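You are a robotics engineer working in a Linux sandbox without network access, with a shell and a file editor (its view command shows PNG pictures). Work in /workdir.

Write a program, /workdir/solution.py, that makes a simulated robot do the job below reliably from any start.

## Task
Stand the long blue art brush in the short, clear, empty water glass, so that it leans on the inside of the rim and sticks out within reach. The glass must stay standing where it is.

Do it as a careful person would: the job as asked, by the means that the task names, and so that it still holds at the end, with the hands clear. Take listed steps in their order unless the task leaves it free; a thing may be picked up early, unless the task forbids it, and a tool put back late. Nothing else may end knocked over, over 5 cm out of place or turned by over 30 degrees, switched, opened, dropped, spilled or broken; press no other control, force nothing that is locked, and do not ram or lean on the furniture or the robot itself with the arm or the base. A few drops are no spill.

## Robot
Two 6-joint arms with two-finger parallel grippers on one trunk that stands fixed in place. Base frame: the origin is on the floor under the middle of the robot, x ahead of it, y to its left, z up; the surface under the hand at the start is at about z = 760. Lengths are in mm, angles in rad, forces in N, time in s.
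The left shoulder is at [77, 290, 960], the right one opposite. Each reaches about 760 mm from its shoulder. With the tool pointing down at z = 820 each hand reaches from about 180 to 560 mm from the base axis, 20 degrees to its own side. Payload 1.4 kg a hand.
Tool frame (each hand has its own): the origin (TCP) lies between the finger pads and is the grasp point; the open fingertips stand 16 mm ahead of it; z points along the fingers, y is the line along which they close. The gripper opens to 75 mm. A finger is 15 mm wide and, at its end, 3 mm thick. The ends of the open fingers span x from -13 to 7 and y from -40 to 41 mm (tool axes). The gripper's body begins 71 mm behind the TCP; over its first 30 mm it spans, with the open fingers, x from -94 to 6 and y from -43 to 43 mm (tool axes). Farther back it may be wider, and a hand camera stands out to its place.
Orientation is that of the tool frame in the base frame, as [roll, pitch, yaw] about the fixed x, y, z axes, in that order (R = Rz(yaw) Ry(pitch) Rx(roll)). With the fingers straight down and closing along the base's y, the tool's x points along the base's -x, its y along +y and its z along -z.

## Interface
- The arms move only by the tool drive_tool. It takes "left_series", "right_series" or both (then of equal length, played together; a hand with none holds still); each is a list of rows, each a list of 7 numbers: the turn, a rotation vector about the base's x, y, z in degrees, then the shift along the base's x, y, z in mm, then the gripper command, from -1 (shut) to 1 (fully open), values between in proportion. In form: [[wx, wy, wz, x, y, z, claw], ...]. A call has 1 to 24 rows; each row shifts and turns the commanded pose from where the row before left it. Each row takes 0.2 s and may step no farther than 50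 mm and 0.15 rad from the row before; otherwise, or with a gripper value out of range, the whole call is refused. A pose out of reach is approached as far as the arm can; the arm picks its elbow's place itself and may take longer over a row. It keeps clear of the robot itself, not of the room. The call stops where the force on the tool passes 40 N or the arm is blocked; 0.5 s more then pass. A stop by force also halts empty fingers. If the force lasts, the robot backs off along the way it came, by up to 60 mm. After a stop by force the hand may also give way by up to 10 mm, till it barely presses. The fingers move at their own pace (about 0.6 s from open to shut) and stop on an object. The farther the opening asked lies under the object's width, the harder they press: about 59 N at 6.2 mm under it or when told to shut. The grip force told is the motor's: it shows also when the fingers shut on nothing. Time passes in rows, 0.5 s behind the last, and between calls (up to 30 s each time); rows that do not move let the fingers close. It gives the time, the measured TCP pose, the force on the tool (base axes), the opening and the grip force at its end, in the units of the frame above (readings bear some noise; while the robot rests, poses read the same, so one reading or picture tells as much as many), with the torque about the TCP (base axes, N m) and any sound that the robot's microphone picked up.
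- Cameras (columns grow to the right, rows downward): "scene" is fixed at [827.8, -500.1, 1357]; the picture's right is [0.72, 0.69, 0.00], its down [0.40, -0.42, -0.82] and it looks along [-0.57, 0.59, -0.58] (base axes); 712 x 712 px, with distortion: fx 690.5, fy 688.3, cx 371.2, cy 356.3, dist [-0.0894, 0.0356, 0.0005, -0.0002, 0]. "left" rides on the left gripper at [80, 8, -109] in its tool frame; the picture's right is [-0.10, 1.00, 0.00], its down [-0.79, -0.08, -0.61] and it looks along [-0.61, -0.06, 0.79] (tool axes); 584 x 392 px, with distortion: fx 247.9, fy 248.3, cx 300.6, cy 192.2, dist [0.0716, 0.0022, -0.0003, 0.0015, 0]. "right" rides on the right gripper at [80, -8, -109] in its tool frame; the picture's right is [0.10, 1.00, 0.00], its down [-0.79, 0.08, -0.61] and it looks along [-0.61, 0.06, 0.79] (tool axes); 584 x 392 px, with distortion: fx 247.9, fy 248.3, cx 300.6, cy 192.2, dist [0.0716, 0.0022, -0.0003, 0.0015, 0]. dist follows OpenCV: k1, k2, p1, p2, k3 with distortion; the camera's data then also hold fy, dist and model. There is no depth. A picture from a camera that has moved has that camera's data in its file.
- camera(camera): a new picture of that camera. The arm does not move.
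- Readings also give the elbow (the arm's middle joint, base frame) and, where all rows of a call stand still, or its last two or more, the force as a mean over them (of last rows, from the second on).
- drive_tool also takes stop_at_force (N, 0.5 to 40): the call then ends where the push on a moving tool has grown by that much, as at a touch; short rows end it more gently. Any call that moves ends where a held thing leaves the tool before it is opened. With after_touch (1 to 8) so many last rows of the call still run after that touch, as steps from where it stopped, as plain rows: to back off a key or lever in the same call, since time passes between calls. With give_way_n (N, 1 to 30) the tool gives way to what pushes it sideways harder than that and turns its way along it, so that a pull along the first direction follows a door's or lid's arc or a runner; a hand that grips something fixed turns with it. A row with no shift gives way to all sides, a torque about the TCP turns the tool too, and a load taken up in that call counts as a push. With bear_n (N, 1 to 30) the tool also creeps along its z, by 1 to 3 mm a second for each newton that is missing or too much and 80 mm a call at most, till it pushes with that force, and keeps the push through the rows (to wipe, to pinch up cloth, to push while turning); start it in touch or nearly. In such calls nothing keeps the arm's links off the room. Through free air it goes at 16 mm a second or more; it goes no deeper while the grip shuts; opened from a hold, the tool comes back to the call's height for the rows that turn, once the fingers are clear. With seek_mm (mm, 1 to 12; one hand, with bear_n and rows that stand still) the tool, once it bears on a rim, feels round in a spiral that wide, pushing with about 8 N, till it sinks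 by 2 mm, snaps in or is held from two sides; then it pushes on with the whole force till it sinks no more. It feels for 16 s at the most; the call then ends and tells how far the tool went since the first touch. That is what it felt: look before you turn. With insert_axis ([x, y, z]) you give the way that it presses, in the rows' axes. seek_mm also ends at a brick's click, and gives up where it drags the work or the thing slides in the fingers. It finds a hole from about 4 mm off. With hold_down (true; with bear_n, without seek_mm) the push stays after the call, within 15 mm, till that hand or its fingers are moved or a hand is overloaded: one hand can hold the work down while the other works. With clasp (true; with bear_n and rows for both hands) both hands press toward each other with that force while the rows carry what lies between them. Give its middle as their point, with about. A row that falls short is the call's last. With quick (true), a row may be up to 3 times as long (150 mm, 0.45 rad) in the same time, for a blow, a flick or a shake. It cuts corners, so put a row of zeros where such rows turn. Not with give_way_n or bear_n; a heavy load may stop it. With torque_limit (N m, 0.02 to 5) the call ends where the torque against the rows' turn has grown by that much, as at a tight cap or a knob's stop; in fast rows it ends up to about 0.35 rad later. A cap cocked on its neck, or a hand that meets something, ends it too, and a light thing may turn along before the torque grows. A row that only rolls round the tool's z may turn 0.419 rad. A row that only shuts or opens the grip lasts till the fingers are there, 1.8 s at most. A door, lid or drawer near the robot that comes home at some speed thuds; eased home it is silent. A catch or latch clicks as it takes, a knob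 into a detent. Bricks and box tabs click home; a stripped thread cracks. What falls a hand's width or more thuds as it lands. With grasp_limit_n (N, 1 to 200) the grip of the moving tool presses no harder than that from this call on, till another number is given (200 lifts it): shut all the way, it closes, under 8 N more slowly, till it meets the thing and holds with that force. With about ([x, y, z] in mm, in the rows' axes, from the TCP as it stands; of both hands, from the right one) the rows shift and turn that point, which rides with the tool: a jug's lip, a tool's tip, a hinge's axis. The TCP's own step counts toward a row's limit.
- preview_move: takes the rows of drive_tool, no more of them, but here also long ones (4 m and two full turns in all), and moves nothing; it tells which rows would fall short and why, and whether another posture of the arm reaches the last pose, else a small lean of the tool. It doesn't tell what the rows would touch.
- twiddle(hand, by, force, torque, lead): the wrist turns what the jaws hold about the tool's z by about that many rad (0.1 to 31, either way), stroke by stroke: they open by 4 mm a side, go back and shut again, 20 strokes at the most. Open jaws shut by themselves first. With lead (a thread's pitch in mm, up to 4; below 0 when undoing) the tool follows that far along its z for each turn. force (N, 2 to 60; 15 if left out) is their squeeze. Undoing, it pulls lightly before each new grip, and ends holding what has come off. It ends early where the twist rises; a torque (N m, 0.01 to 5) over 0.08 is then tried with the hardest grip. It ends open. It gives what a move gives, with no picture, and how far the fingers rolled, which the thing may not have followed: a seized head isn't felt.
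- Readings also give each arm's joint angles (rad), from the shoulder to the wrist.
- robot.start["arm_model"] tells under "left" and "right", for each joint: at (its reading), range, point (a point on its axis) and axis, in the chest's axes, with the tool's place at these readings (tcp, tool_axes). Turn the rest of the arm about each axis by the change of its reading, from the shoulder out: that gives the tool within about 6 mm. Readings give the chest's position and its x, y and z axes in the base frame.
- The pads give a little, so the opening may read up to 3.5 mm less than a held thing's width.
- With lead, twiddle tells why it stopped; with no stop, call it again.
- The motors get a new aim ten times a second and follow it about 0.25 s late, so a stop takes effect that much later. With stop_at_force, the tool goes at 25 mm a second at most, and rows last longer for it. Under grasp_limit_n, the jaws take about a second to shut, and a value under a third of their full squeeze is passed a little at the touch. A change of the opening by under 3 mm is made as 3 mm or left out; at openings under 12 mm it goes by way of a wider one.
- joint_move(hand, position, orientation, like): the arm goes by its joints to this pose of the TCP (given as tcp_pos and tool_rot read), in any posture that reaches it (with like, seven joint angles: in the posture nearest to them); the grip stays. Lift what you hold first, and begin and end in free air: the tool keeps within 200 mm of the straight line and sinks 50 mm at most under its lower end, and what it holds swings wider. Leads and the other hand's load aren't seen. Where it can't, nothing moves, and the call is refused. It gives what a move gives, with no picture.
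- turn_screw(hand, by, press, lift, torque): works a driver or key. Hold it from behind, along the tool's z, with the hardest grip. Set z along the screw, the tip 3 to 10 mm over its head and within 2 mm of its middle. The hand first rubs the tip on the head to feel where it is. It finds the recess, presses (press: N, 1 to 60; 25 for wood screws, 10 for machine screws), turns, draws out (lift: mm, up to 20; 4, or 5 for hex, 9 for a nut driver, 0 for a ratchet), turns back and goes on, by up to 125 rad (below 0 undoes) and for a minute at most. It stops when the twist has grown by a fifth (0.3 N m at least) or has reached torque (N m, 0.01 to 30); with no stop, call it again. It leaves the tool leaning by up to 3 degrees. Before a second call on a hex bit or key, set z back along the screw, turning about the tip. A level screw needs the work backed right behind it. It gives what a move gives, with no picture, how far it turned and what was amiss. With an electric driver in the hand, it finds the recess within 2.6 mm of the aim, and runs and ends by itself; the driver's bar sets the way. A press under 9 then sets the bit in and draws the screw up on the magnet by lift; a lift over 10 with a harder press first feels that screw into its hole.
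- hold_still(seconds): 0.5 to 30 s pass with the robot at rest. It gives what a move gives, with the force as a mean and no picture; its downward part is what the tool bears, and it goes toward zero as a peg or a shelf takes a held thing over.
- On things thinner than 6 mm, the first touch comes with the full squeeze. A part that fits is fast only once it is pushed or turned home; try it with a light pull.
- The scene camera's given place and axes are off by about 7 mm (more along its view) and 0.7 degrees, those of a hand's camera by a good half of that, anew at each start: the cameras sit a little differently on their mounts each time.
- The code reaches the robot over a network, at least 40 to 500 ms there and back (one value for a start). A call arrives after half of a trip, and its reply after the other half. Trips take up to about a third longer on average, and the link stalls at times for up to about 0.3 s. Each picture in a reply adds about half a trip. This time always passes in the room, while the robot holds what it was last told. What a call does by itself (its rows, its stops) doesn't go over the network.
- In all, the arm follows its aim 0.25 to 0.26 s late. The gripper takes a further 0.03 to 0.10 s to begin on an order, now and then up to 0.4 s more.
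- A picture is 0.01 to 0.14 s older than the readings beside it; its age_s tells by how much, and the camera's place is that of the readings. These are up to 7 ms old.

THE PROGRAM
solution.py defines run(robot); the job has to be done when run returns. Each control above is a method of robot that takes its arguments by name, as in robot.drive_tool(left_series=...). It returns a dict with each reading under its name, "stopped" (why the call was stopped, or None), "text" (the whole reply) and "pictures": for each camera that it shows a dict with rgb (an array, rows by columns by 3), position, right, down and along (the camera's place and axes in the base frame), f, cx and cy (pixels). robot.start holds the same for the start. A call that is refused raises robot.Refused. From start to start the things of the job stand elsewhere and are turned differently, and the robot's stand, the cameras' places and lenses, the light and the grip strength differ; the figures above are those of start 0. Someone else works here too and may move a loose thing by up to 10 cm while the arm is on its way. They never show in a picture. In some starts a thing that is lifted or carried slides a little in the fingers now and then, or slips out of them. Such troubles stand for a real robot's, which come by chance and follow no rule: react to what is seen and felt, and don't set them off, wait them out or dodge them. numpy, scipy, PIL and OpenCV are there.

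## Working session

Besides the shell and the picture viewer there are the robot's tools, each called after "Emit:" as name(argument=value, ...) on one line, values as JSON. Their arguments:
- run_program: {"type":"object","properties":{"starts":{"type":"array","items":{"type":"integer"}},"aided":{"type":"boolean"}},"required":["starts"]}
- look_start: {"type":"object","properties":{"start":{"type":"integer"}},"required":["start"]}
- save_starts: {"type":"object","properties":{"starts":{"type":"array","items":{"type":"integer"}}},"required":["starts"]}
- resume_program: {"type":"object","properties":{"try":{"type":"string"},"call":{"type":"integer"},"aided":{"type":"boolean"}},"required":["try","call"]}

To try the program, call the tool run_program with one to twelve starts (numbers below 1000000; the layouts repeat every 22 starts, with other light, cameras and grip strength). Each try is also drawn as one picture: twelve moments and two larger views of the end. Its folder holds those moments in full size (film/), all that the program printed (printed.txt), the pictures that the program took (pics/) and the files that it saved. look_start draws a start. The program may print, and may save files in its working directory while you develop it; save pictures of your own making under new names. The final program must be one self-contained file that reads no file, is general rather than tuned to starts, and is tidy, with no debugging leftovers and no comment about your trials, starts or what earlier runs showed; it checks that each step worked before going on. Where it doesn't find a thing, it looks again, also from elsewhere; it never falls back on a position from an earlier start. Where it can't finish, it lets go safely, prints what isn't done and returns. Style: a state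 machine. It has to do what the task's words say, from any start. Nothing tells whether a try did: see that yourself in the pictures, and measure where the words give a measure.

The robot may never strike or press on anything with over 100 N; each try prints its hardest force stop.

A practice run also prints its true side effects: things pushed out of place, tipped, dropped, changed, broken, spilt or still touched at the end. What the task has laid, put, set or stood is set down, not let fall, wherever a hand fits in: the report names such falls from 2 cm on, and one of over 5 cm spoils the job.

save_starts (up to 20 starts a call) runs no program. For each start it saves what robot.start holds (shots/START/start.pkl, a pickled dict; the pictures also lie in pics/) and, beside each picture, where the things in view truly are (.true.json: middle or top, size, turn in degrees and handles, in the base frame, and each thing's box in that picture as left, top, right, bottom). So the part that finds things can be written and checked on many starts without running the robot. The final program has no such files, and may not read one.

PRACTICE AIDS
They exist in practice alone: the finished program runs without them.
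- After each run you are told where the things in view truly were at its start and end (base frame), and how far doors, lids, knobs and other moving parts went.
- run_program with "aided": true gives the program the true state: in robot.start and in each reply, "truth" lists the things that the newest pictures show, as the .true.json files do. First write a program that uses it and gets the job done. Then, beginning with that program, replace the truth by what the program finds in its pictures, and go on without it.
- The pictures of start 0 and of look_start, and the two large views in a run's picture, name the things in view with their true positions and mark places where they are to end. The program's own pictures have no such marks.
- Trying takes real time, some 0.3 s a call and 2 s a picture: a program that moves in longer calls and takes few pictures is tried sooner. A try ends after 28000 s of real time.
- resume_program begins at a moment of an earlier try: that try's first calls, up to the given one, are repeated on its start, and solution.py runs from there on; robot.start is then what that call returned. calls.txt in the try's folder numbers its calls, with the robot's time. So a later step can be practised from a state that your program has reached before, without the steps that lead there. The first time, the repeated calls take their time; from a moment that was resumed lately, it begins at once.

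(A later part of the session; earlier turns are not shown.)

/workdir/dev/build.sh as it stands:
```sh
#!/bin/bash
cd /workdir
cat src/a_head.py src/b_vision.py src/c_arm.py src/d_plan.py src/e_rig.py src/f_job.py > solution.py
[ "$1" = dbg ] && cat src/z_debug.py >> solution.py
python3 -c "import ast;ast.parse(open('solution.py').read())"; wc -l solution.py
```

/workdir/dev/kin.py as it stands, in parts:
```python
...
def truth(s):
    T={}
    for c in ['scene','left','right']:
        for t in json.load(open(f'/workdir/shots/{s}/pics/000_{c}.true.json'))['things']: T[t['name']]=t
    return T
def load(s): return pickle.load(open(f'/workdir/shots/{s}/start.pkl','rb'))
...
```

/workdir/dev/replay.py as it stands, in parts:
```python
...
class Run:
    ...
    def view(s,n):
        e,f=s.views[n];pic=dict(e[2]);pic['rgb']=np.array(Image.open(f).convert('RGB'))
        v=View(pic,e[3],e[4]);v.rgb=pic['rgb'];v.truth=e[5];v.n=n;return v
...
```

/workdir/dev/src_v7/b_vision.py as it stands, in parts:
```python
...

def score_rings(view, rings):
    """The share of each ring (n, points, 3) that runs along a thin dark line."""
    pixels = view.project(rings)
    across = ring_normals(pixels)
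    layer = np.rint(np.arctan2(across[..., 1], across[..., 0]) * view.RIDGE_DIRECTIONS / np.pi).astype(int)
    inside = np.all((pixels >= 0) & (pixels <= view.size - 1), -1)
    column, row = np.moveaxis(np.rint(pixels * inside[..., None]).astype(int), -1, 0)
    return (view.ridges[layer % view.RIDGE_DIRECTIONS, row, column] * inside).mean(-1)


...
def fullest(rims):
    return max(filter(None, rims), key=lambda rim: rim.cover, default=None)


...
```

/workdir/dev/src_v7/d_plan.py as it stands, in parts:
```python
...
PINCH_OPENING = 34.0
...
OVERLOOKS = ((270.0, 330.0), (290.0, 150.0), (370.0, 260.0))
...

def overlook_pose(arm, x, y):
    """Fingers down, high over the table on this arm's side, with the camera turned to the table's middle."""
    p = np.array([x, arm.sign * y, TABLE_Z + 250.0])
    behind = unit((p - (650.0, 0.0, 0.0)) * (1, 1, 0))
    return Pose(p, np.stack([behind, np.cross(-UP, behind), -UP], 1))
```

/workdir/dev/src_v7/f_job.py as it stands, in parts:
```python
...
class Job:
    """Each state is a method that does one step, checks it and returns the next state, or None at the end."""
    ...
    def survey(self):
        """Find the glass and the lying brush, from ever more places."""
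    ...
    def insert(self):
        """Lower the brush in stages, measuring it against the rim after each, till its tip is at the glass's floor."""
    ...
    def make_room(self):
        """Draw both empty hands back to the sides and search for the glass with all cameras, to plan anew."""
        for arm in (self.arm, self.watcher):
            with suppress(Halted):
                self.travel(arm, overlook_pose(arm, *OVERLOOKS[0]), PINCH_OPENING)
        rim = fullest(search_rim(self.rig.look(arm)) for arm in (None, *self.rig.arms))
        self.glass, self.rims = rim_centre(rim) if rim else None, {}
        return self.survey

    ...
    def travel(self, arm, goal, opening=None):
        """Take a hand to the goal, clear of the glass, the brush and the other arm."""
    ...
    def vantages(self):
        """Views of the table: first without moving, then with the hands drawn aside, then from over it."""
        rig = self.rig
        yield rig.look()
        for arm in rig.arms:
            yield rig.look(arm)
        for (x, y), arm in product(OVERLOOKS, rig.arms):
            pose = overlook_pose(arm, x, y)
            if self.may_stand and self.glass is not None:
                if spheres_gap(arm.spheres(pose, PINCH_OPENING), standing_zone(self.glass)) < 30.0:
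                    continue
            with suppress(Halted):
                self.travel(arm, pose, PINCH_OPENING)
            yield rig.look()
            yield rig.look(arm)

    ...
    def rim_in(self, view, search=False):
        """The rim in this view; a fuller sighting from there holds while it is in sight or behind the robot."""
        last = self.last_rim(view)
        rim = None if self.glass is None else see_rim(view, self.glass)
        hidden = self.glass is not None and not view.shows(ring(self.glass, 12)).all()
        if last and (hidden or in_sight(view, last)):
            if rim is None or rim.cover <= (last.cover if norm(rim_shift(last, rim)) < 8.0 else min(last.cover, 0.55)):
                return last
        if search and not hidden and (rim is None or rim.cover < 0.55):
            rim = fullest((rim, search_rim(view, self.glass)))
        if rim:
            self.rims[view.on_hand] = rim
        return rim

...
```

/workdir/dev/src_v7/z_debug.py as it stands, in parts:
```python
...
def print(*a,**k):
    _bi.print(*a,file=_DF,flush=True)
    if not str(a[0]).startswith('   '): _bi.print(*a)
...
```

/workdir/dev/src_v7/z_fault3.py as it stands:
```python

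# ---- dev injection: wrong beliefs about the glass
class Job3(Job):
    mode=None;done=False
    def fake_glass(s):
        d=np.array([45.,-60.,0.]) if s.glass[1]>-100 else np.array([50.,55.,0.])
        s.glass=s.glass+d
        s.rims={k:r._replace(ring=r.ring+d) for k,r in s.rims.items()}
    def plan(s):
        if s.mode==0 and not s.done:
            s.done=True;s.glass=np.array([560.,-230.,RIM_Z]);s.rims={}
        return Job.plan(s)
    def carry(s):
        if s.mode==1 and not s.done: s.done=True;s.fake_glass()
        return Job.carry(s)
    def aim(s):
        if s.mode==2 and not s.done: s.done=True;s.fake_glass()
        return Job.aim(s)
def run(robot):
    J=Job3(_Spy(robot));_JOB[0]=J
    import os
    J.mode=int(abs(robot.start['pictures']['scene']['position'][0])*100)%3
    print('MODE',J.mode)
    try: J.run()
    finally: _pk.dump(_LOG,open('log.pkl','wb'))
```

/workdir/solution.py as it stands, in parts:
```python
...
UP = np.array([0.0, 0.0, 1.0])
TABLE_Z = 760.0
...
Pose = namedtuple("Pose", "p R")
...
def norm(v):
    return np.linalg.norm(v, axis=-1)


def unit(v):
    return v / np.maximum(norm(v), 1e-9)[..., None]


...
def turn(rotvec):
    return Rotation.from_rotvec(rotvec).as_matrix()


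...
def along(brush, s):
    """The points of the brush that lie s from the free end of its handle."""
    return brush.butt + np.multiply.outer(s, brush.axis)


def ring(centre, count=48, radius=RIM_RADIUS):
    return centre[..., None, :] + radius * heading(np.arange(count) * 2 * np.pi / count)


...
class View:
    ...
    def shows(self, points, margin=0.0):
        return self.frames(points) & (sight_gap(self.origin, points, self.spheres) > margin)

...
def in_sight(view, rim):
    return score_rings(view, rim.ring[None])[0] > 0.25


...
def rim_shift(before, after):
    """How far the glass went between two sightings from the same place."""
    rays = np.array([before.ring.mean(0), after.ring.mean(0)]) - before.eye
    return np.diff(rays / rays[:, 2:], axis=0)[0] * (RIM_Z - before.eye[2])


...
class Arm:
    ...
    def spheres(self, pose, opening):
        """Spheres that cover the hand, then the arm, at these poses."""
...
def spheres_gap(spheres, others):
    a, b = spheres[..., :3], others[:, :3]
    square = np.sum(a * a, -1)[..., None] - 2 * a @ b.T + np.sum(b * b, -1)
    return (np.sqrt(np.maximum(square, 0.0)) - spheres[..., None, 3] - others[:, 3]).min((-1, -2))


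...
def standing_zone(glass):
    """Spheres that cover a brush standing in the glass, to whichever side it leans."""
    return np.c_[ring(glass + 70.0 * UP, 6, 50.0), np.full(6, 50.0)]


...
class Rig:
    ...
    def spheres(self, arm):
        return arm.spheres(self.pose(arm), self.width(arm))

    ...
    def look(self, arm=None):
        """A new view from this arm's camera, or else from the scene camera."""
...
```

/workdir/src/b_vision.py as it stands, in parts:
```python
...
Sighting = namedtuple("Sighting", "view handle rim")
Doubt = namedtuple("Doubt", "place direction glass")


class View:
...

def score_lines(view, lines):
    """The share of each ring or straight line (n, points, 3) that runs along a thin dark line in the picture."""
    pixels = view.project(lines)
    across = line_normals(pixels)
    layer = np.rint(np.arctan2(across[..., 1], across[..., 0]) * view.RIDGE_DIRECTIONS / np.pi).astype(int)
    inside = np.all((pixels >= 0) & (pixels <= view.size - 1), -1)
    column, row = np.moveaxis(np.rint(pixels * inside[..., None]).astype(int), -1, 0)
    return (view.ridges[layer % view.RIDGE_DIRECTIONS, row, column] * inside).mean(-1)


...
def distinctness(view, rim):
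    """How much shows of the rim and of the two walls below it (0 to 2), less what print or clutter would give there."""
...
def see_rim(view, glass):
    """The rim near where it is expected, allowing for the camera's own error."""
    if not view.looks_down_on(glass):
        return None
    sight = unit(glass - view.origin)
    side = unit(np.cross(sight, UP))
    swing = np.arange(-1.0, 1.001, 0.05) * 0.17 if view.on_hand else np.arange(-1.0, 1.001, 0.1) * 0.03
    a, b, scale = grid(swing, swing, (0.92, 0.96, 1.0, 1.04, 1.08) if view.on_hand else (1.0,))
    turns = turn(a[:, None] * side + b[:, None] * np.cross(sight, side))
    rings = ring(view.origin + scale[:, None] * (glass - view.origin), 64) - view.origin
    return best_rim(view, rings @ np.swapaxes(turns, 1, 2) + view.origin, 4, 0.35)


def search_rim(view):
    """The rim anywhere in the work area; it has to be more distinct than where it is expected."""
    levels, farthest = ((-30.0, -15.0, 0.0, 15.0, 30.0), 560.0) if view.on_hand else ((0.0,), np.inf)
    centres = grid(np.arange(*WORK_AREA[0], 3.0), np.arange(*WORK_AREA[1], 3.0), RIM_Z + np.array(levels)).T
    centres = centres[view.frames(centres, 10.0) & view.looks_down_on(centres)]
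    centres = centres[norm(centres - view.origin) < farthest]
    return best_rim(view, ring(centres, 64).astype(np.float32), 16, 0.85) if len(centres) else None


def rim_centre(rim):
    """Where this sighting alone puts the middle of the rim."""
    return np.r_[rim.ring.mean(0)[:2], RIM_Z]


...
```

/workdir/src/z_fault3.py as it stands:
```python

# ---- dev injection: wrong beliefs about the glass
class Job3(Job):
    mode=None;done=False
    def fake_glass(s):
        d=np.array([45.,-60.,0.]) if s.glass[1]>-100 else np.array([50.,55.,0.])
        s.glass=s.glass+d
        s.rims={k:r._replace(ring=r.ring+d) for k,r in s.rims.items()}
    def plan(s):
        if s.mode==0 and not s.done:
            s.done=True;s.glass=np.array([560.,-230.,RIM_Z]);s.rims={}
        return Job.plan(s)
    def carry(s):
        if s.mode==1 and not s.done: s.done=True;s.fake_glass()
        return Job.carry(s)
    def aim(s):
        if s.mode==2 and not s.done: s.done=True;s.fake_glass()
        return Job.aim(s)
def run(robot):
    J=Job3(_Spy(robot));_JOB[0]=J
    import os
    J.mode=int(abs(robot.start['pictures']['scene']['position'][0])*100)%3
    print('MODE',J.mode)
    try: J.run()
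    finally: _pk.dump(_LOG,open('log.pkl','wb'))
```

```bash
cd /workdir; python3 - <<'EOF'
p='src/d_plan.py'; s=open(p).read()
old=s[s.index('def overlook_pose('):]
new='''def overlook_pose(arm, x, y):
    """High on this arm's side, tilted so that the camera sees the table's middle past the fingers."""
    p = np.array([x, arm.sign * y, TABLE_Z + 250.0])
    behind = unit((p - (550.0, 0.0, 0.0)) * (1, 1, 0))
    return Pose(p, np.stack([behind, np.cross(-UP, behind), -UP], 1) @ turn((0.0, -0.7, 0.0)))
'''
s=s.replace(old,new); open(p,'w').write(s)
p='src/f_job.py'; s=open(p).read()
s=s.replace('''        """Draw both empty hands back to the sides and search for the glass with all cameras, to plan anew."""
        for arm in (self.arm, self.watcher):
            with suppress(Halted):
                self.travel(arm, overlook_pose(arm, *OVERLOOKS[0]), PINCH_OPENING)
        rim = fullest(search_rim(self.rig.look(arm)) for arm in (None, *self.rig.arms))
        self.glass, self.rims = rim_centre(rim) if rim else None, {}
''','''        """Draw both empty hands back to the sides, to search and plan anew from there."""
        for arm in (self.arm, self.watcher):
            with suppress(Halted):
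                self.travel(arm, overlook_pose(arm, *OVERLOOKS[0]), 0.0)
        self.glass, self.rims = None, {}
''')
s=s.replace('''                if spheres_gap(arm.spheres(pose, PINCH_OPENING), standing_zone(self.glass)) < 30.0:
                    continue
            with suppress(Halted):
                self.travel(arm, pose, PINCH_OPENING)
''','''                if spheres_gap(arm.spheres(pose, 0.0), standing_zone(self.glass)) < 30.0:
                    continue
            with suppress(Halted):
                self.travel(arm, pose, 0.0)
''')
s=s.replace('''        if search and not hidden and (rim is None or rim.cover < 0.55):
            rim = fullest((rim, search_rim(view, self.glass)))
''','''        if search and not hidden and (rim is None or distinctness(view, rim) < SURE_RIM):
            rim = search_rim(view) or rim
''')
s=s.replace('score_rings','score_lines')
open(p,'w').write(s)
p='src/b_vision.py'; s=open(p).read()
s=s.replace("16, 0.85) if len","16, SURE_RIM) if len").replace("view.origin, 4, 0.35)","view.origin, 4, FAINT_RIM)")
s=s.replace('''Doubt = namedtuple("Doubt", "place direction glass")
''','''Doubt = namedtuple("Doubt", "place direction glass")
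FAINT_RIM, SURE_RIM = 0.35, 0.85
''')
open(p,'w').write(s)
EOF
dev/build.sh; awk 'length>120{print FILENAME": "FNR}' solution.py; grep -n "fullest\|score_rings\|ring_normals" solution.py; sed -n '/def survey/,/def plan/p;/def last_rim/,/def find_lying/p' solution.py
cat > dev/surveytest.py <<'EOF'
import sys,os,time
part=int(sys.argv[1]); sys.argv=['x']
exec(open('/workdir/dev/replay.py').read().split("if __name__")[0])
from kin import load,truth
class Moved(BaseException): pass
class Stub:
    Refused=KeyError
    def __init__(s,st): s.start=st;s.n=0
    def camera(s,camera): s.n+=1;return {'pictures':s.start['pictures']}
    def drive_tool(s,**k): raise Moved
for s in sorted(map(int,os.listdir('/workdir/shots')))[part::2]:
    st=load(s);r=Stub(st);J=Job(r);T=truth(s);t=time.time()
    try: J.survey()
    except Moved: print(s,'needs to move',J.glass,flush=True);continue
    ge=norm(J.glass[:2]-T['brush water glass']['centre'][:2]);be=norm(along(J.brush,112.5)-T['art brush']['centre'])
    if r.n>1 or ge>30 or be>35: print(s,'views',r.n,'glass err %.0f brush err %.0f'%(ge,be),'%.1fs'%(time.time()-t),flush=True)
EOF
time (python3 dev/surveytest.py 0 & python3 dev/surveytest.py 1; wait)
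```

```text
1613 solution.py
    def survey(self):
        """Find the glass and the lying brush, from ever more places."""
        rim = handle = None
        for view in self.vantages():
            if rim is None and (found := self.rim_in(view, search=True)):
                rim, self.glass = Sighting(view, None, found), rim_centre(found)
            if handle is None and (found := search_brush(view)) and not self.may_be_standing(view, found[1]):
                guess, handle = found[0], Sighting(view, found[1], None)
            if rim and handle:
                sightings = [handle._replace(rim=rim.rim)] if rim.view is handle.view else [handle, rim]
                fit = Fit(sightings, guess, self.glass, Doubt(40.0, 0.3, 40.0))
                self.brush, self.glass = fit.brush, fit.glass
                return self.plan
        return self.setback("the brush was not found on the table" if rim else "the glass was not found", self.give_up)

    def plan(self):
    def last_rim(self, view):
        last = self.rims.get(view.on_hand)
        return last if last and norm(last.eye - view.origin) < 0.5 else None

    def rim_in(self, view, search=False):
        """The rim in this view; a fuller sighting from there holds while it is in sight or behind the robot."""
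        last = self.last_rim(view)
        rim = None if self.glass is None else see_rim(view, self.glass)
        hidden = self.glass is not None and not view.shows(ring(self.glass, 12)).all()
        if last and (hidden or in_sight(view, last)):
            if rim is None or rim.cover <= (last.cover if norm(rim_shift(last, rim)) < 8.0 else min(last.cover, 0.55)):
                return last
        if search and not hidden and (rim is None or distinctness(view, rim) < SURE_RIM):
            rim = search_rim(view) or rim
        if rim:
            self.rims[view.on_hand] = rim
        return rim

    def glass_moved(self, *views):
        """Whether the first of these views that shows the glass has it elsewhere; its new place is then noted."""
        for view in views:
            last, rim = self.last_rim(view), self.rim_in(view, search=True)
            if rim and in_sight(view, rim):
                shift = rim_shift(last, rim) if last else rim_centre(rim) - self.glass
                if norm(shift) < (12.0 if last else 55.0):
                    return False
                print("  the glass has moved")
                self.glass, self.rims = self.glass + shift, {view.on_hand: rim}
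                return True
        return False

    def find_lying_brush(self, views, band):
66 views 3 glass err 6 brush err 4 3.5s
95 views 2 glass err 14 brush err 28 0.8s
real	0m52.552s
user	1m35.252s
sys	0m4.999s
```

```bash
cd /workdir; python3 - <<'EOF'
p='src/f_job.py'; s=open(p).read()
old=s[s.index("        hidden = self.glass is not None and not view.shows"):s.index("        if rim:\n            self.rims[view.on_hand] = rim")]
new='''        sure = rim is not None and distinctness(view, rim) > SURE_RIM
        if not (sure or self.glass is None or view.shows(ring(self.glass, 12)).all()):
            return last
        if last and in_sight(view, last):
            if rim is None or rim.cover <= (last.cover if norm(rim_shift(last, rim)) < 8.0 else min(last.cover, 0.55)):
                return last
        if search and not sure:
            rim = search_rim(view) or rim
'''
s=s.replace(old,new);open(p,'w').write(s)
EOF
dev/build.sh dbg; cat src/z_fault3.py >> solution.py; python3 - <<'EOF'
import sys; sys.path.insert(0,'/workdir/dev')
from kin import load
print({s:int(abs(load(s)['pictures']['scene']['position'][0])*100)%3 for s in (311,301,66,2,3,11,95,58)})
EOF
```

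```text
1689 solution.py
{311: 0, 301: 0, 66: 0, 2: 2, 3: 0, 11: 0, 95: 2, 58: 0}
```

Emit:
run_program(starts=[311,66,2,3,11], aided=true)

```text
start 311: the program ran to its end; ended at 117 s after 90 calls; force stops 0; side effects: none; picture: runs/031_start311/film.png
truly, at the start (base frame, mm): art brush middle [627.0, 128.0, 765.0], turned -142.0 degrees; water jar top [455.0, 6.0, 769.0], turned 116.0 degrees; brush water glass middle [455.0, 6.0, 815.0], turned 116.0 degrees; pink dye pad lid middle [483.0, -280.0, 778.0], turned -111.0 degrees; yellow blending tool middle [357.0, -364.0, 796.0], turned -135.0 degrees; pink dye ink pad middle [483.0, -280.0, 773.0], turned -111.0 degrees; coral dye pad lid middle [468.0, -318.0, 778.0], turned -111.0 degrees; coral dye ink pad middle [468.0, -318.0, 773.0], turned -111.0 degrees; wooden stamp middle [269.0, -417.0, 772.0], turned -127.0 degrees; pink blending tool middle [407.0, -414.0, 796.0], turned -135.0 degrees; orange card flap middle [608.0, -219.0, 768.0], turned to -0.0 degrees (shut 0.0, open 178.0); wooden stamp middle [325.0, -453.0, 772.0], turned -141.0 degrees
truly, at the end (base frame, mm): art brush middle [427.0, 10.0, 869.0], turned 158.0 degrees; water jar top [455.0, 6.0, 769.0], turned 116.0 degrees; pink dye pad lid middle [483.0, -280.0, 778.0], turned -111.0 degrees; pink dye ink pad middle [483.0, -280.0, 773.0], turned -111.0 degrees; orange card flap middle [608.0, -219.0, 768.0], turned to -0.0 degrees (shut 0.0, open 178.0); coral dye pad lid middle [468.0, -318.0, 778.0], turned -111.0 degrees; brush water glass middle [455.0, 6.0, 815.0], turned 116.0 degrees; coral dye ink pad middle [468.0, -318.0, 773.0], turned -111.0 degrees; yellow pigment pad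 lid middle [567.0, -380.0, 815.0], turned -164.0 degrees; yellow pigment ink pad middle [567.0, -380.0, 809.0], turned -164.0 degrees; orange greeting card middle [629.0, -258.0, 767.0], turned -156.0 degrees; red pigment pad lid middle [569.0, -379.0, 797.0], turned -159.0 degrees; red pigment ink pad middle [569.0, -379.0, 791.0], turned -159.0 degrees; green pigment pad lid middle [569.0, -375.0, 779.0], turned -157.0 degrees; green pigment ink pad middle [569.0, -375.0, 773.0], turned -157.0 degrees; yellow blending tool middle [357.0, -364.0, 796.0], turned -135.0 degrees
truly, parts that move: orange card flap turns from 0 (shut) to 178 (open) degrees: -0 at the start, -0 to -0 on the way, -0 at the end; punch lever turns from 0 (shut) to 15 (open) degrees: -0 at the start, -0 to -0 on the way, -0 at the end; leaf folder flap turns from 0 (shut) to 178 (open) degrees: -0 at the start, -0 to -0 on the way, -0 at the end; flower folder flap turns from 0 (shut) to 178 (open) degrees: -0 at the start, -0 to -0 on the way, -0 at the end; pale pink greeting card front turns from 0 (shut) to 178 (open) degrees: -0 at the start, -0 to -0 on the way, -0 at the end; peach card blank front turns from 0 (shut) to 178 (open) degrees: 2.4 at the start, 2.4 to 2.4 on the way, 2.4 at the end; dragonfly greeting card front turns from 0 (shut) to 178 (open) degrees: -0 at the start, -0 to -0 on the way, -0 at the end
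MODE 0
survey
plan
post_lookout
post_lookout
  the glass has moved
plan
post_lookout
post_lookout
post_lookout
post_lookout
  the glass has moved
plan
post_lookout
approach
descend
  the brush is not under the hand
step_back
survey
plan
post_lookout
approach
descend
pinch
carry
aim
insert
release
verify
finish
Done: the brush stands in the glass and leans on the rim.

start 66: the program ran to its end; ended at 105 s after 67 calls; force stops 0; side effects: none; picture: runs/031_start66/film.png
truly, at the start (base frame, mm): art brush middle [565.0, 149.0, 765.0], turned -13.0 degrees; water jar top [344.0, -185.0, 769.0], turned 97.0 degrees; brush water glass middle [344.0, -185.0, 815.0], turned 97.0 degrees; pink dye pad lid middle [447.0, -315.0, 778.0], turned -111.0 degrees; pink dye ink pad middle [447.0, -315.0, 773.0], turned -111.0 degrees; coral dye pad lid middle [433.0, -354.0, 778.0], turned -111.0 degrees; coral dye ink pad middle [433.0, -354.0, 773.0], turned -111.0 degrees; yellow blending tool middle [322.0, -400.0, 796.0], turned -135.0 degrees; orange card flap middle [573.0, -255.0, 768.0], turned to -0.0 degrees (shut 0.0, open 178.0); pink blending tool middle [371.0, -449.0, 796.0], turned -135.0 degrees; yellow pigment pad lid middle [531.0, -416.0, 815.0], turned -164.0 degrees; yellow pigment ink pad middle [531.0, -416.0, 809.0], turned -164.0 degrees; orange greeting card middle [593.0, -293.0, 767.0], turned -156.0 degrees; red pigment pad lid middle [533.0, -414.0, 797.0], turned -159.0 degrees; red pigment ink pad middle [533.0, -414.0, 791.0], turned -159.0 degrees; green pigment pad lid middle [534.0, -411.0, 779.0], turned -157.0 degrees
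truly, at the end (base frame, mm): art brush middle [319.0, -176.0, 868.0], turned -25.0 degrees; water jar top [344.0, -185.0, 769.0], turned 98.0 degrees; yellow blending tool middle [322.0, -400.0, 796.0], turned -135.0 degrees; pink blending tool middle [371.0, -449.0, 796.0], turned -135.0 degrees; wooden stamp middle [290.0, -488.0, 772.0], turned -141.0 degrees; wooden stamp middle [233.0, -453.0, 772.0], turned -127.0 degrees; white blending tool middle [423.0, -496.0, 796.0], turned -135.0 degrees; punch lever middle [395.0, -593.0, 807.0], turned to -0.0 degrees (shut 0.0, open 15.0); coral dye pad lid middle [433.0, -354.0, 778.0], turned -111.0 degrees; coral dye ink pad middle [433.0, -354.0, 773.0], turned -111.0 degrees; pink dye pad lid middle [447.0, -315.0, 778.0], turned -111.0 degrees; yellow pigment pad lid middle [531.0, -416.0, 815.0], turned -164.0 degrees; pink dye ink pad middle [447.0, -315.0, 773.0], turned -111.0 degrees; flower punch middle [396.0, -594.0, 778.0], turned -135.0 degrees; yellow pigment ink pad middle [531.0, -416.0, 809.0], turned -164.0 degrees; cream card panel middle [184.0, -587.0, 760.0], turned -132.0 degrees
truly, parts that move: orange card flap turns from 0 (shut) to 178 (open) degrees: -0 at the start, -0 to -0 on the way, -0 at the end; punch lever turns from 0 (shut) to 15 (open) degrees: -0 at the start, -0 to -0 on the way, -0 at the end
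MODE 0
survey
plan
post_lookout
  the free hand found no place from which it sees the glass
make_room
survey
plan
post_lookout
approach
descend
pinch
carry
aim
insert
release
verify
finish
Done: the brush stands in the glass and leans on the rim.

start 2: the program ran to its end; ended at 66 s after 50 calls; force stops 0; side effects: none; picture: runs/031_start2/film.png
truly, at the start (base frame, mm): art brush middle [540.0, 71.0, 765.0], turned -132.0 degrees; water jar top [440.0, -148.0, 769.0], turned -110.0 degrees; brush water glass middle [440.0, -148.0, 815.0], turned -110.0 degrees; pink dye pad lid middle [518.0, -315.0, 778.0], turned -111.0 degrees; yellow blending tool middle [392.0, -400.0, 796.0], turned -135.0 degrees; pink dye ink pad middle [518.0, -315.0, 773.0], turned -111.0 degrees; coral dye pad lid middle [503.0, -354.0, 778.0], turned -111.0 degrees; coral dye ink pad middle [503.0, -354.0, 773.0], turned -111.0 degrees; pink blending tool middle [442.0, -449.0, 796.0], turned -135.0 degrees; wooden stamp middle [304.0, -453.0, 772.0], turned -127.0 degrees; orange card flap middle [643.0, -255.0, 768.0], turned to -0.0 degrees (shut 0.0, open 178.0); wooden stamp middle [361.0, -488.0, 772.0], turned -141.0 degrees; yellow pigment pad lid middle [602.0, -416.0, 815.0], turned -164.0 degrees; yellow pigment ink pad middle [602.0, -416.0, 809.0], turned -164.0 degrees; red pigment pad lid middle [604.0, -414.0, 797.0], turned -159.0 degrees; red pigment ink pad middle [604.0, -414.0, 791.0], turned -159.0 degrees
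truly, at the end (base frame, mm): art brush middle [442.0, -175.0, 869.0], turned -89.0 degrees; water jar top [440.0, -148.0, 769.0], turned -110.0 degrees; yellow blending tool middle [392.0, -400.0, 796.0], turned -135.0 degrees; pink blending tool middle [442.0, -449.0, 796.0], turned -135.0 degrees; coral dye pad lid middle [503.0, -354.0, 778.0], turned -111.0 degrees; coral dye ink pad middle [503.0, -354.0, 773.0], turned -111.0 degrees; pink dye pad lid middle [518.0, -315.0, 778.0], turned -111.0 degrees; wooden stamp middle [304.0, -453.0, 772.0], turned -127.0 degrees; pink dye ink pad middle [518.0, -315.0, 773.0], turned -111.0 degrees; wooden stamp middle [361.0, -488.0, 772.0], turned -141.0 degrees; brush water glass middle [440.0, -148.0, 815.0], turned -110.0 degrees; white blending tool middle [494.0, -496.0, 796.0], turned -135.0 degrees; yellow pigment pad lid middle [602.0, -416.0, 815.0], turned -164.0 degrees; yellow pigment ink pad middle [602.0, -416.0, 809.0], turned -164.0 degrees; red pigment pad lid middle [604.0, -414.0, 797.0], turned -159.0 degrees; red pigment ink pad middle [604.0, -414.0, 791.0], turned -159.0 degrees
truly, parts that move: orange card flap turns from 0 (shut) to 178 (open) degrees: -0 at the start, -0 to -0 on the way, -0 at the end
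MODE 2
survey
plan
post_lookout
approach
descend
pinch
carry
aim
  the glass has moved
replan
post_lookout
carry
aim
insert
release
verify
finish
Done: the brush stands in the glass and leans on the rim.

start 3: the program ran to its end; ended at 126 s after 91 calls; force stops 0; side effects: none; picture: runs/031_start3/film.png
truly, at the start (base frame, mm): art brush middle [627.0, 128.0, 765.0], turned -142.0 degrees; water jar top [455.0, 6.0, 769.0], turned 116.0 degrees; brush water glass middle [455.0, 6.0, 815.0], turned 116.0 degrees; pink dye pad lid middle [483.0, -280.0, 778.0], turned -111.0 degrees; pink dye ink pad middle [483.0, -280.0, 773.0], turned -111.0 degrees; yellow blending tool middle [357.0, -364.0, 796.0], turned -135.0 degrees; coral dye pad lid middle [468.0, -318.0, 778.0], turned -111.0 degrees; coral dye ink pad middle [468.0, -318.0, 773.0], turned -111.0 degrees; pink blending tool middle [407.0, -414.0, 796.0], turned -135.0 degrees; orange card flap middle [608.0, -219.0, 768.0], turned to -0.0 degrees (shut 0.0, open 178.0)
truly, at the end (base frame, mm): art brush middle [428.0, -2.0, 869.0], turned -150.0 degrees; water jar top [455.0, 6.0, 769.0], turned 116.0 degrees; brush water glass middle [455.0, 6.0, 815.0], turned 116.0 degrees; pink dye pad lid middle [483.0, -280.0, 778.0], turned -111.0 degrees; pink dye ink pad middle [483.0, -280.0, 773.0], turned -111.0 degrees
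truly, parts that move: orange card flap turns from 0 (shut) to 178 (open) degrees: -0 at the start, -0 to -0 on the way, -0 at the end; punch lever turns from 0 (shut) to 15 (open) degrees: -0 at the start, -0 to -0 on the way, -0 at the end; leaf folder flap turns from 0 (shut) to 178 (open) degrees: -0 at the start, -0 to -0 on the way, -0 at the end; flower folder flap turns from 0 (shut) to 178 (open) degrees: -0 at the start, -0 to -0 on the way, -0 at the end; dragonfly greeting card front turns from 0 (shut) to 178 (open) degrees: -0 at the start, -0 to -0 on the way, -0 at the end; pale pink greeting card front turns from 0 (shut) to 178 (open) degrees: -0 at the start, -0 to -0 on the way, -0 at the end
MODE 0
survey
plan
post_lookout
post_lookout
  the glass has moved
plan
post_lookout
approach
plan
post_lookout
approach
descend
  the brush is not under the hand
step_back
survey
plan
post_lookout
approach
descend
pinch
carry
  a move was halted (stopped in row 7 (right hand): the held thing left the tool; the commanded pose is now the measured one)
recover
  the brush is not in the fingers
step_back
survey
plan
post_lookout
approach
descend
pinch
carry
aim
insert
release
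verify
finish
Done: the brush stands in the glass and leans on the rim.

start 11: the program ran to its end; ended at 65 s after 49 calls; force stops 0; side effects: none; picture: runs/031_start11/film.png
truly, at the start (base frame, mm): art brush middle [523.0, 112.0, 765.0], turned 10.0 degrees; water jar top [443.0, -69.0, 769.0], turned -116.0 degrees; brush water glass middle [443.0, -69.0, 815.0], turned -116.0 degrees; yellow blending tool middle [393.0, -329.0, 796.0], turned -135.0 degrees; pink dye pad lid middle [518.0, -245.0, 778.0], turned -111.0 degrees; coral dye pad lid middle [504.0, -283.0, 778.0], turned -111.0 degrees; pink dye ink pad middle [518.0, -245.0, 773.0], turned -111.0 degrees; wooden stamp middle [304.0, -382.0, 772.0], turned -127.0 degrees; coral dye ink pad middle [504.0, -283.0, 773.0], turned -111.0 degrees; pink blending tool middle [442.0, -378.0, 796.0], turned -135.0 degrees; wooden stamp middle [361.0, -417.0, 772.0], turned -141.0 degrees; white blending tool middle [494.0, -426.0, 796.0], turned -135.0 degrees; yellow pigment pad lid middle [602.0, -345.0, 815.0], turned -164.0 degrees; yellow pigment ink pad middle [602.0, -345.0, 809.0], turned -164.0 degrees; orange card flap middle [643.0, -184.0, 768.0], turned to -0.0 degrees (shut 0.0, open 178.0); red pigment pad lid middle [604.0, -343.0, 797.0], turned -159.0 degrees
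truly, at the end (base frame, mm): art brush middle [431.0, -45.0, 868.0], turned -61.0 degrees; water jar top [443.0, -69.0, 769.0], turned -116.0 degrees; yellow blending tool middle [393.0, -329.0, 796.0], turned -135.0 degrees; coral dye pad lid middle [504.0, -283.0, 778.0], turned -111.0 degrees; pink dye pad lid middle [518.0, -245.0, 778.0], turned -111.0 degrees; pink blending tool middle [442.0, -378.0, 796.0], turned -135.0 degrees; coral dye ink pad middle [504.0, -283.0, 773.0], turned -111.0 degrees; pink dye ink pad middle [518.0, -245.0, 773.0], turned -111.0 degrees; yellow pigment pad lid middle [602.0, -345.0, 815.0], turned -164.0 degrees; yellow pigment ink pad middle [602.0, -345.0, 809.0], turned -164.0 degrees; white blending tool middle [494.0, -426.0, 796.0], turned -135.0 degrees; red pigment pad lid middle [604.0, -343.0, 797.0], turned -159.0 degrees; red pigment ink pad middle [604.0, -343.0, 791.0], turned -159.0 degrees; green pigment pad lid middle [605.0, -340.0, 779.0], turned -157.0 degrees; wooden stamp middle [361.0, -417.0, 772.0], turned -141.0 degrees; brush water glass middle [443.0, -69.0, 815.0], turned -116.0 degrees
truly, parts that move: orange card flap turns from 0 (shut) to 178 (open) degrees: -0 at the start, -0 to -0 on the way, -0 at the end; punch lever turns from 0 (shut) to 15 (open) degrees: -0 at the start, -0 to -0 on the way, -0 at the end
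MODE 0
survey
plan
post_lookout
  the glass has moved
plan
post_lookout
approach
descend
pinch
carry
aim
insert
release
verify
finish
Done: the brush stands in the glass and leans on the rim.
```

```bash
cd /workdir; python3 - <<'EOF'
p='src/f_job.py'; s=open(p).read()
old=s[s.index('                print("  the glass has moved")'):s.index("        return False\n\n    def find_lying_brush")]
new='''                if distinctness(view, rim) > SURE_RIM:
                    print("  the glass has moved")
                    self.glass, self.rims = self.glass + shift, {view.on_hand: rim}
                    return True
'''
s=s.replace(old,new);open(p,'w').write(s)
EOF
for s in 311 3; do echo == $s; grep -n "TRUE\|^[a-z]\|^  [a-z]\|PLAN" runs/031_start$s/debug.txt | cut -c1-150 | head -42; done
```

```text
== 311
2:survey
6:       TRUE [627.0, 128.0, 765.0] -142.0 0 [225.0, 9.0, 10.0] [760.0, 770.0] [455.0, 6.0] rel err [-6.5 -4.2 -0.8]
7:plan
8:     PLAN left Grasp(bristles_down=False, reach=166.0, camera_down=True, pitch=-15, skew=0.0, roll=-4)
10:post_lookout
15:post_lookout
19:  the glass has moved
20:plan
21:     PLAN left Grasp(bristles_down=False, reach=156.0, camera_down=True, pitch=-15, skew=0.0, roll=-4)
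22:post_lookout
27:post_lookout
32:post_lookout
37:post_lookout
41:  the glass has moved
42:plan
43:     PLAN left Grasp(bristles_down=True, reach=156.0, camera_down=True, pitch=10, skew=0.0, roll=26)
44:post_lookout
47:approach
52:       TRUE [627.0, 128.0, 765.0] -142.0 0 [225.0, 9.0, 10.0] [760.0, 770.0] [455.0, 6.0] rel err [-5.8 -5.8 -1.3]
53:descend
59:       TRUE [677.0, 197.0, 765.0] -144.0 0 [225.0, 9.0, 10.0] [760.0, 770.0] [455.0, 6.0] rel err [ -60.3 -100.1    0.2]
71:       TRUE [677.0, 197.0, 765.0] -144.0 0 [225.0, 9.0, 10.0] [760.0, 770.0] [455.0, 6.0] rel err [-67.7 -85.8  -0.3]
72:  the brush is not under the hand
73:step_back
75:survey
79:       TRUE [677.0, 197.0, 765.0] -144.0 0 [225.0, 9.0, 10.0] [760.0, 770.0] [455.0, 6.0] rel err [-7.2 -7.1 -0.8]
80:plan
81:     PLAN left Grasp(bristles_down=False, reach=166.0, camera_down=False, pitch=20, skew=0.0, roll=14)
82:post_lookout
85:approach
90:       TRUE [677.0, 197.0, 765.0] -144.0 0 [225.0, 9.0, 10.0] [760.0, 770.0] [455.0, 6.0] rel err [-4.5 -6.6 -1.4]
91:descend
95:       TRUE [677.0, 197.0, 765.0] -144.0 0 [225.0, 9.0, 10.0] [760.0, 770.0] [455.0, 6.0] rel err [  2.8 -25.9  -0.7]
102:       TRUE [677.0, 197.0, 765.0] -144.0 0 [225.0, 9.0, 10.0] [760.0, 770.0] [455.0, 6.0] rel err [  1.  -25.4  -0.7]
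103:pinch
111:carry
115:aim
121:       TRUE [440.0, 33.0, 1055.0] 171.0 99 [225.0, 9.0, 10.0] [943.0, 1167.0] [455.0, 6.0] rel err [ 1.9  1.3 -7.8]
125:       TRUE [440.0, 33.0, 1055.0] 171.0 99 [225.0, 9.0, 10.0] [943.0, 1167.0] [455.0, 6.0] rel err [0.1 2.6 0.6]
127:insert
133:       TRUE [440.0, 18.0, 1002.0] 127.0 96 [225.0, 9.0, 10.0] [890.0, 1114.0] [455.0, 6.0] rel err [0.4 4.2 1.1]
139:       TRUE [441.0, 18.0, 948.0] 126.0 97 [225.0, 9.0, 10.0] [836.0, 1059.0] [455.0, 6.0] rel err [-0.2  3.5  1.2]
== 3
2:survey
6:       TRUE [627.0, 128.0, 765.0] -142.0 0 [225.0, 9.0, 10.0] [760.0, 770.0] [455.0, 6.0] rel err [-0.5  1.7 -0.6]
7:plan
8:     PLAN left Grasp(bristles_down=False, reach=166.0, camera_down=True, pitch=-15, skew=0.0, roll=-6)
10:post_lookout
15:post_lookout
18:  the glass has moved
19:plan
20:     PLAN left Grasp(bristles_down=False, reach=166.0, camera_down=True, pitch=-15, skew=0.0, roll=-6)
21:post_lookout
23:approach
27:       TRUE [627.0, 128.0, 765.0] -142.0 0 [225.0, 9.0, 10.0] [760.0, 770.0] [455.0, 6.0] rel err [-0.7  2.5 -0.7]
28:plan
29:     PLAN left Grasp(bristles_down=False, reach=146.0, camera_down=False, pitch=10, skew=0.0, roll=20)
30:post_lookout
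32:approach
37:       TRUE [627.0, 128.0, 765.0] -142.0 0 [225.0, 9.0, 10.0] [760.0, 770.0] [455.0, 6.0] rel err [-0.1  2.3 -0.9]
38:descend
41:  the brush is not under the hand
42:step_back
44:survey
47:       TRUE [651.0, 83.0, 765.0] -134.0 18 [225.0, 9.0, 10.0] [759.0, 771.0] [455.0, 6.0] rel err [-1.2  2.  -0.6]
48:plan
49:     PLAN right Grasp(bristles_down=False, reach=184.0, camera_down=False, pitch=40, skew=0.0, roll=0)
50:post_lookout
52:approach
57:       TRUE [651.0, 83.0, 765.0] -134.0 18 [225.0, 9.0, 10.0] [759.0, 771.0] [455.0, 6.0] rel err [-0.3  3.  -0.5]
58:descend
62:       TRUE [651.0, 83.0, 765.0] -134.0 18 [225.0, 9.0, 10.0] [759.0, 771.0] [455.0, 6.0] rel err [-1.2  7.7 -0.3]
67:pinch
70:carry
73:  a move was halted (stopped in row 7 (right hand): the held thing left the tool; the commanded pose is now the measured one)
74:recover
76:  the brush is not in the fingers
77:step_back
78:survey
81:       TRUE [643.0, 18.0, 765.0] -138.0 54 [225.0, 9.0, 10.0] [757.0, 772.0] [455.0, 6.0] rel err [-0.9  2.1 -0.6]
82:plan
83:     PLAN right Grasp(bristles_down=False, reach=166.0, camera_down=False, pitch=40, skew=0.0, roll=-2)
84:post_lookout
85:approach
90:       TRUE [643.0, 18.0, 765.0] -138.0 54 [225.0, 9.0, 10.0] [757.0, 772.0] [455.0, 6.0] rel err [-0.6  2.3 -0.4]
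```

```bash
cd /workdir; dev/build.sh; awk 'length>120{print FILENAME": "FNR}' solution.py; cp -r src dev/src_v8; sed -n '/def rim_in/,/def find_lying/p' solution.py; python3 - <<'EOF'
import ast,re
s=open('/workdir/solution.py').read();t=ast.parse(s)
names=[n.name for n in ast.walk(t) if isinstance(n,(ast.FunctionDef,ast.ClassDef))]+[n.id for n in ast.walk(t) if isinstance(n,ast.Name) and isinstance(n.ctx,ast.Store)]+[a.asname or a.name for n in ast.walk(t) if isinstance(n,(ast.Import,ast.ImportFrom)) for a in n.names]
print([n for n in set(names) if len(re.findall(r'\b'+re.escape(n)+r'\b',s))<2])
EOF
grep -n "open(\|truth\|pickle" solution.py
```

```text
1616 solution.py
    def rim_in(self, view, search=False):
        """The rim in this view; a fuller sighting from there holds while it is in sight or behind the robot."""
        last = self.last_rim(view)
        rim = None if self.glass is None else see_rim(view, self.glass)
        sure = rim is not None and distinctness(view, rim) > SURE_RIM
        if not (sure or self.glass is None or view.shows(ring(self.glass, 12)).all()):
            return last
        if last and in_sight(view, last):
            if rim is None or rim.cover <= (last.cover if norm(rim_shift(last, rim)) < 8.0 else min(last.cover, 0.55)):
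                return last
        if search and not sure:
            rim = search_rim(view) or rim
        if rim:
            self.rims[view.on_hand] = rim
        return rim

    def glass_moved(self, *views):
        """Whether the first of these views that shows the glass has it elsewhere; its new place is then noted."""
        for view in views:
            last, rim = self.last_rim(view), self.rim_in(view, search=True)
            if rim and in_sight(view, rim):
                shift = rim_shift(last, rim) if last else rim_centre(rim) - self.glass
                if norm(shift) < (12.0 if last else 55.0):
                    return False
                if distinctness(view, rim) > SURE_RIM:
                    print("  the glass has moved")
                    self.glass, self.rims = self.glass + shift, {view.on_hand: rim}
                    return True
        return False

    def find_lying_brush(self, views, band):
[]
```

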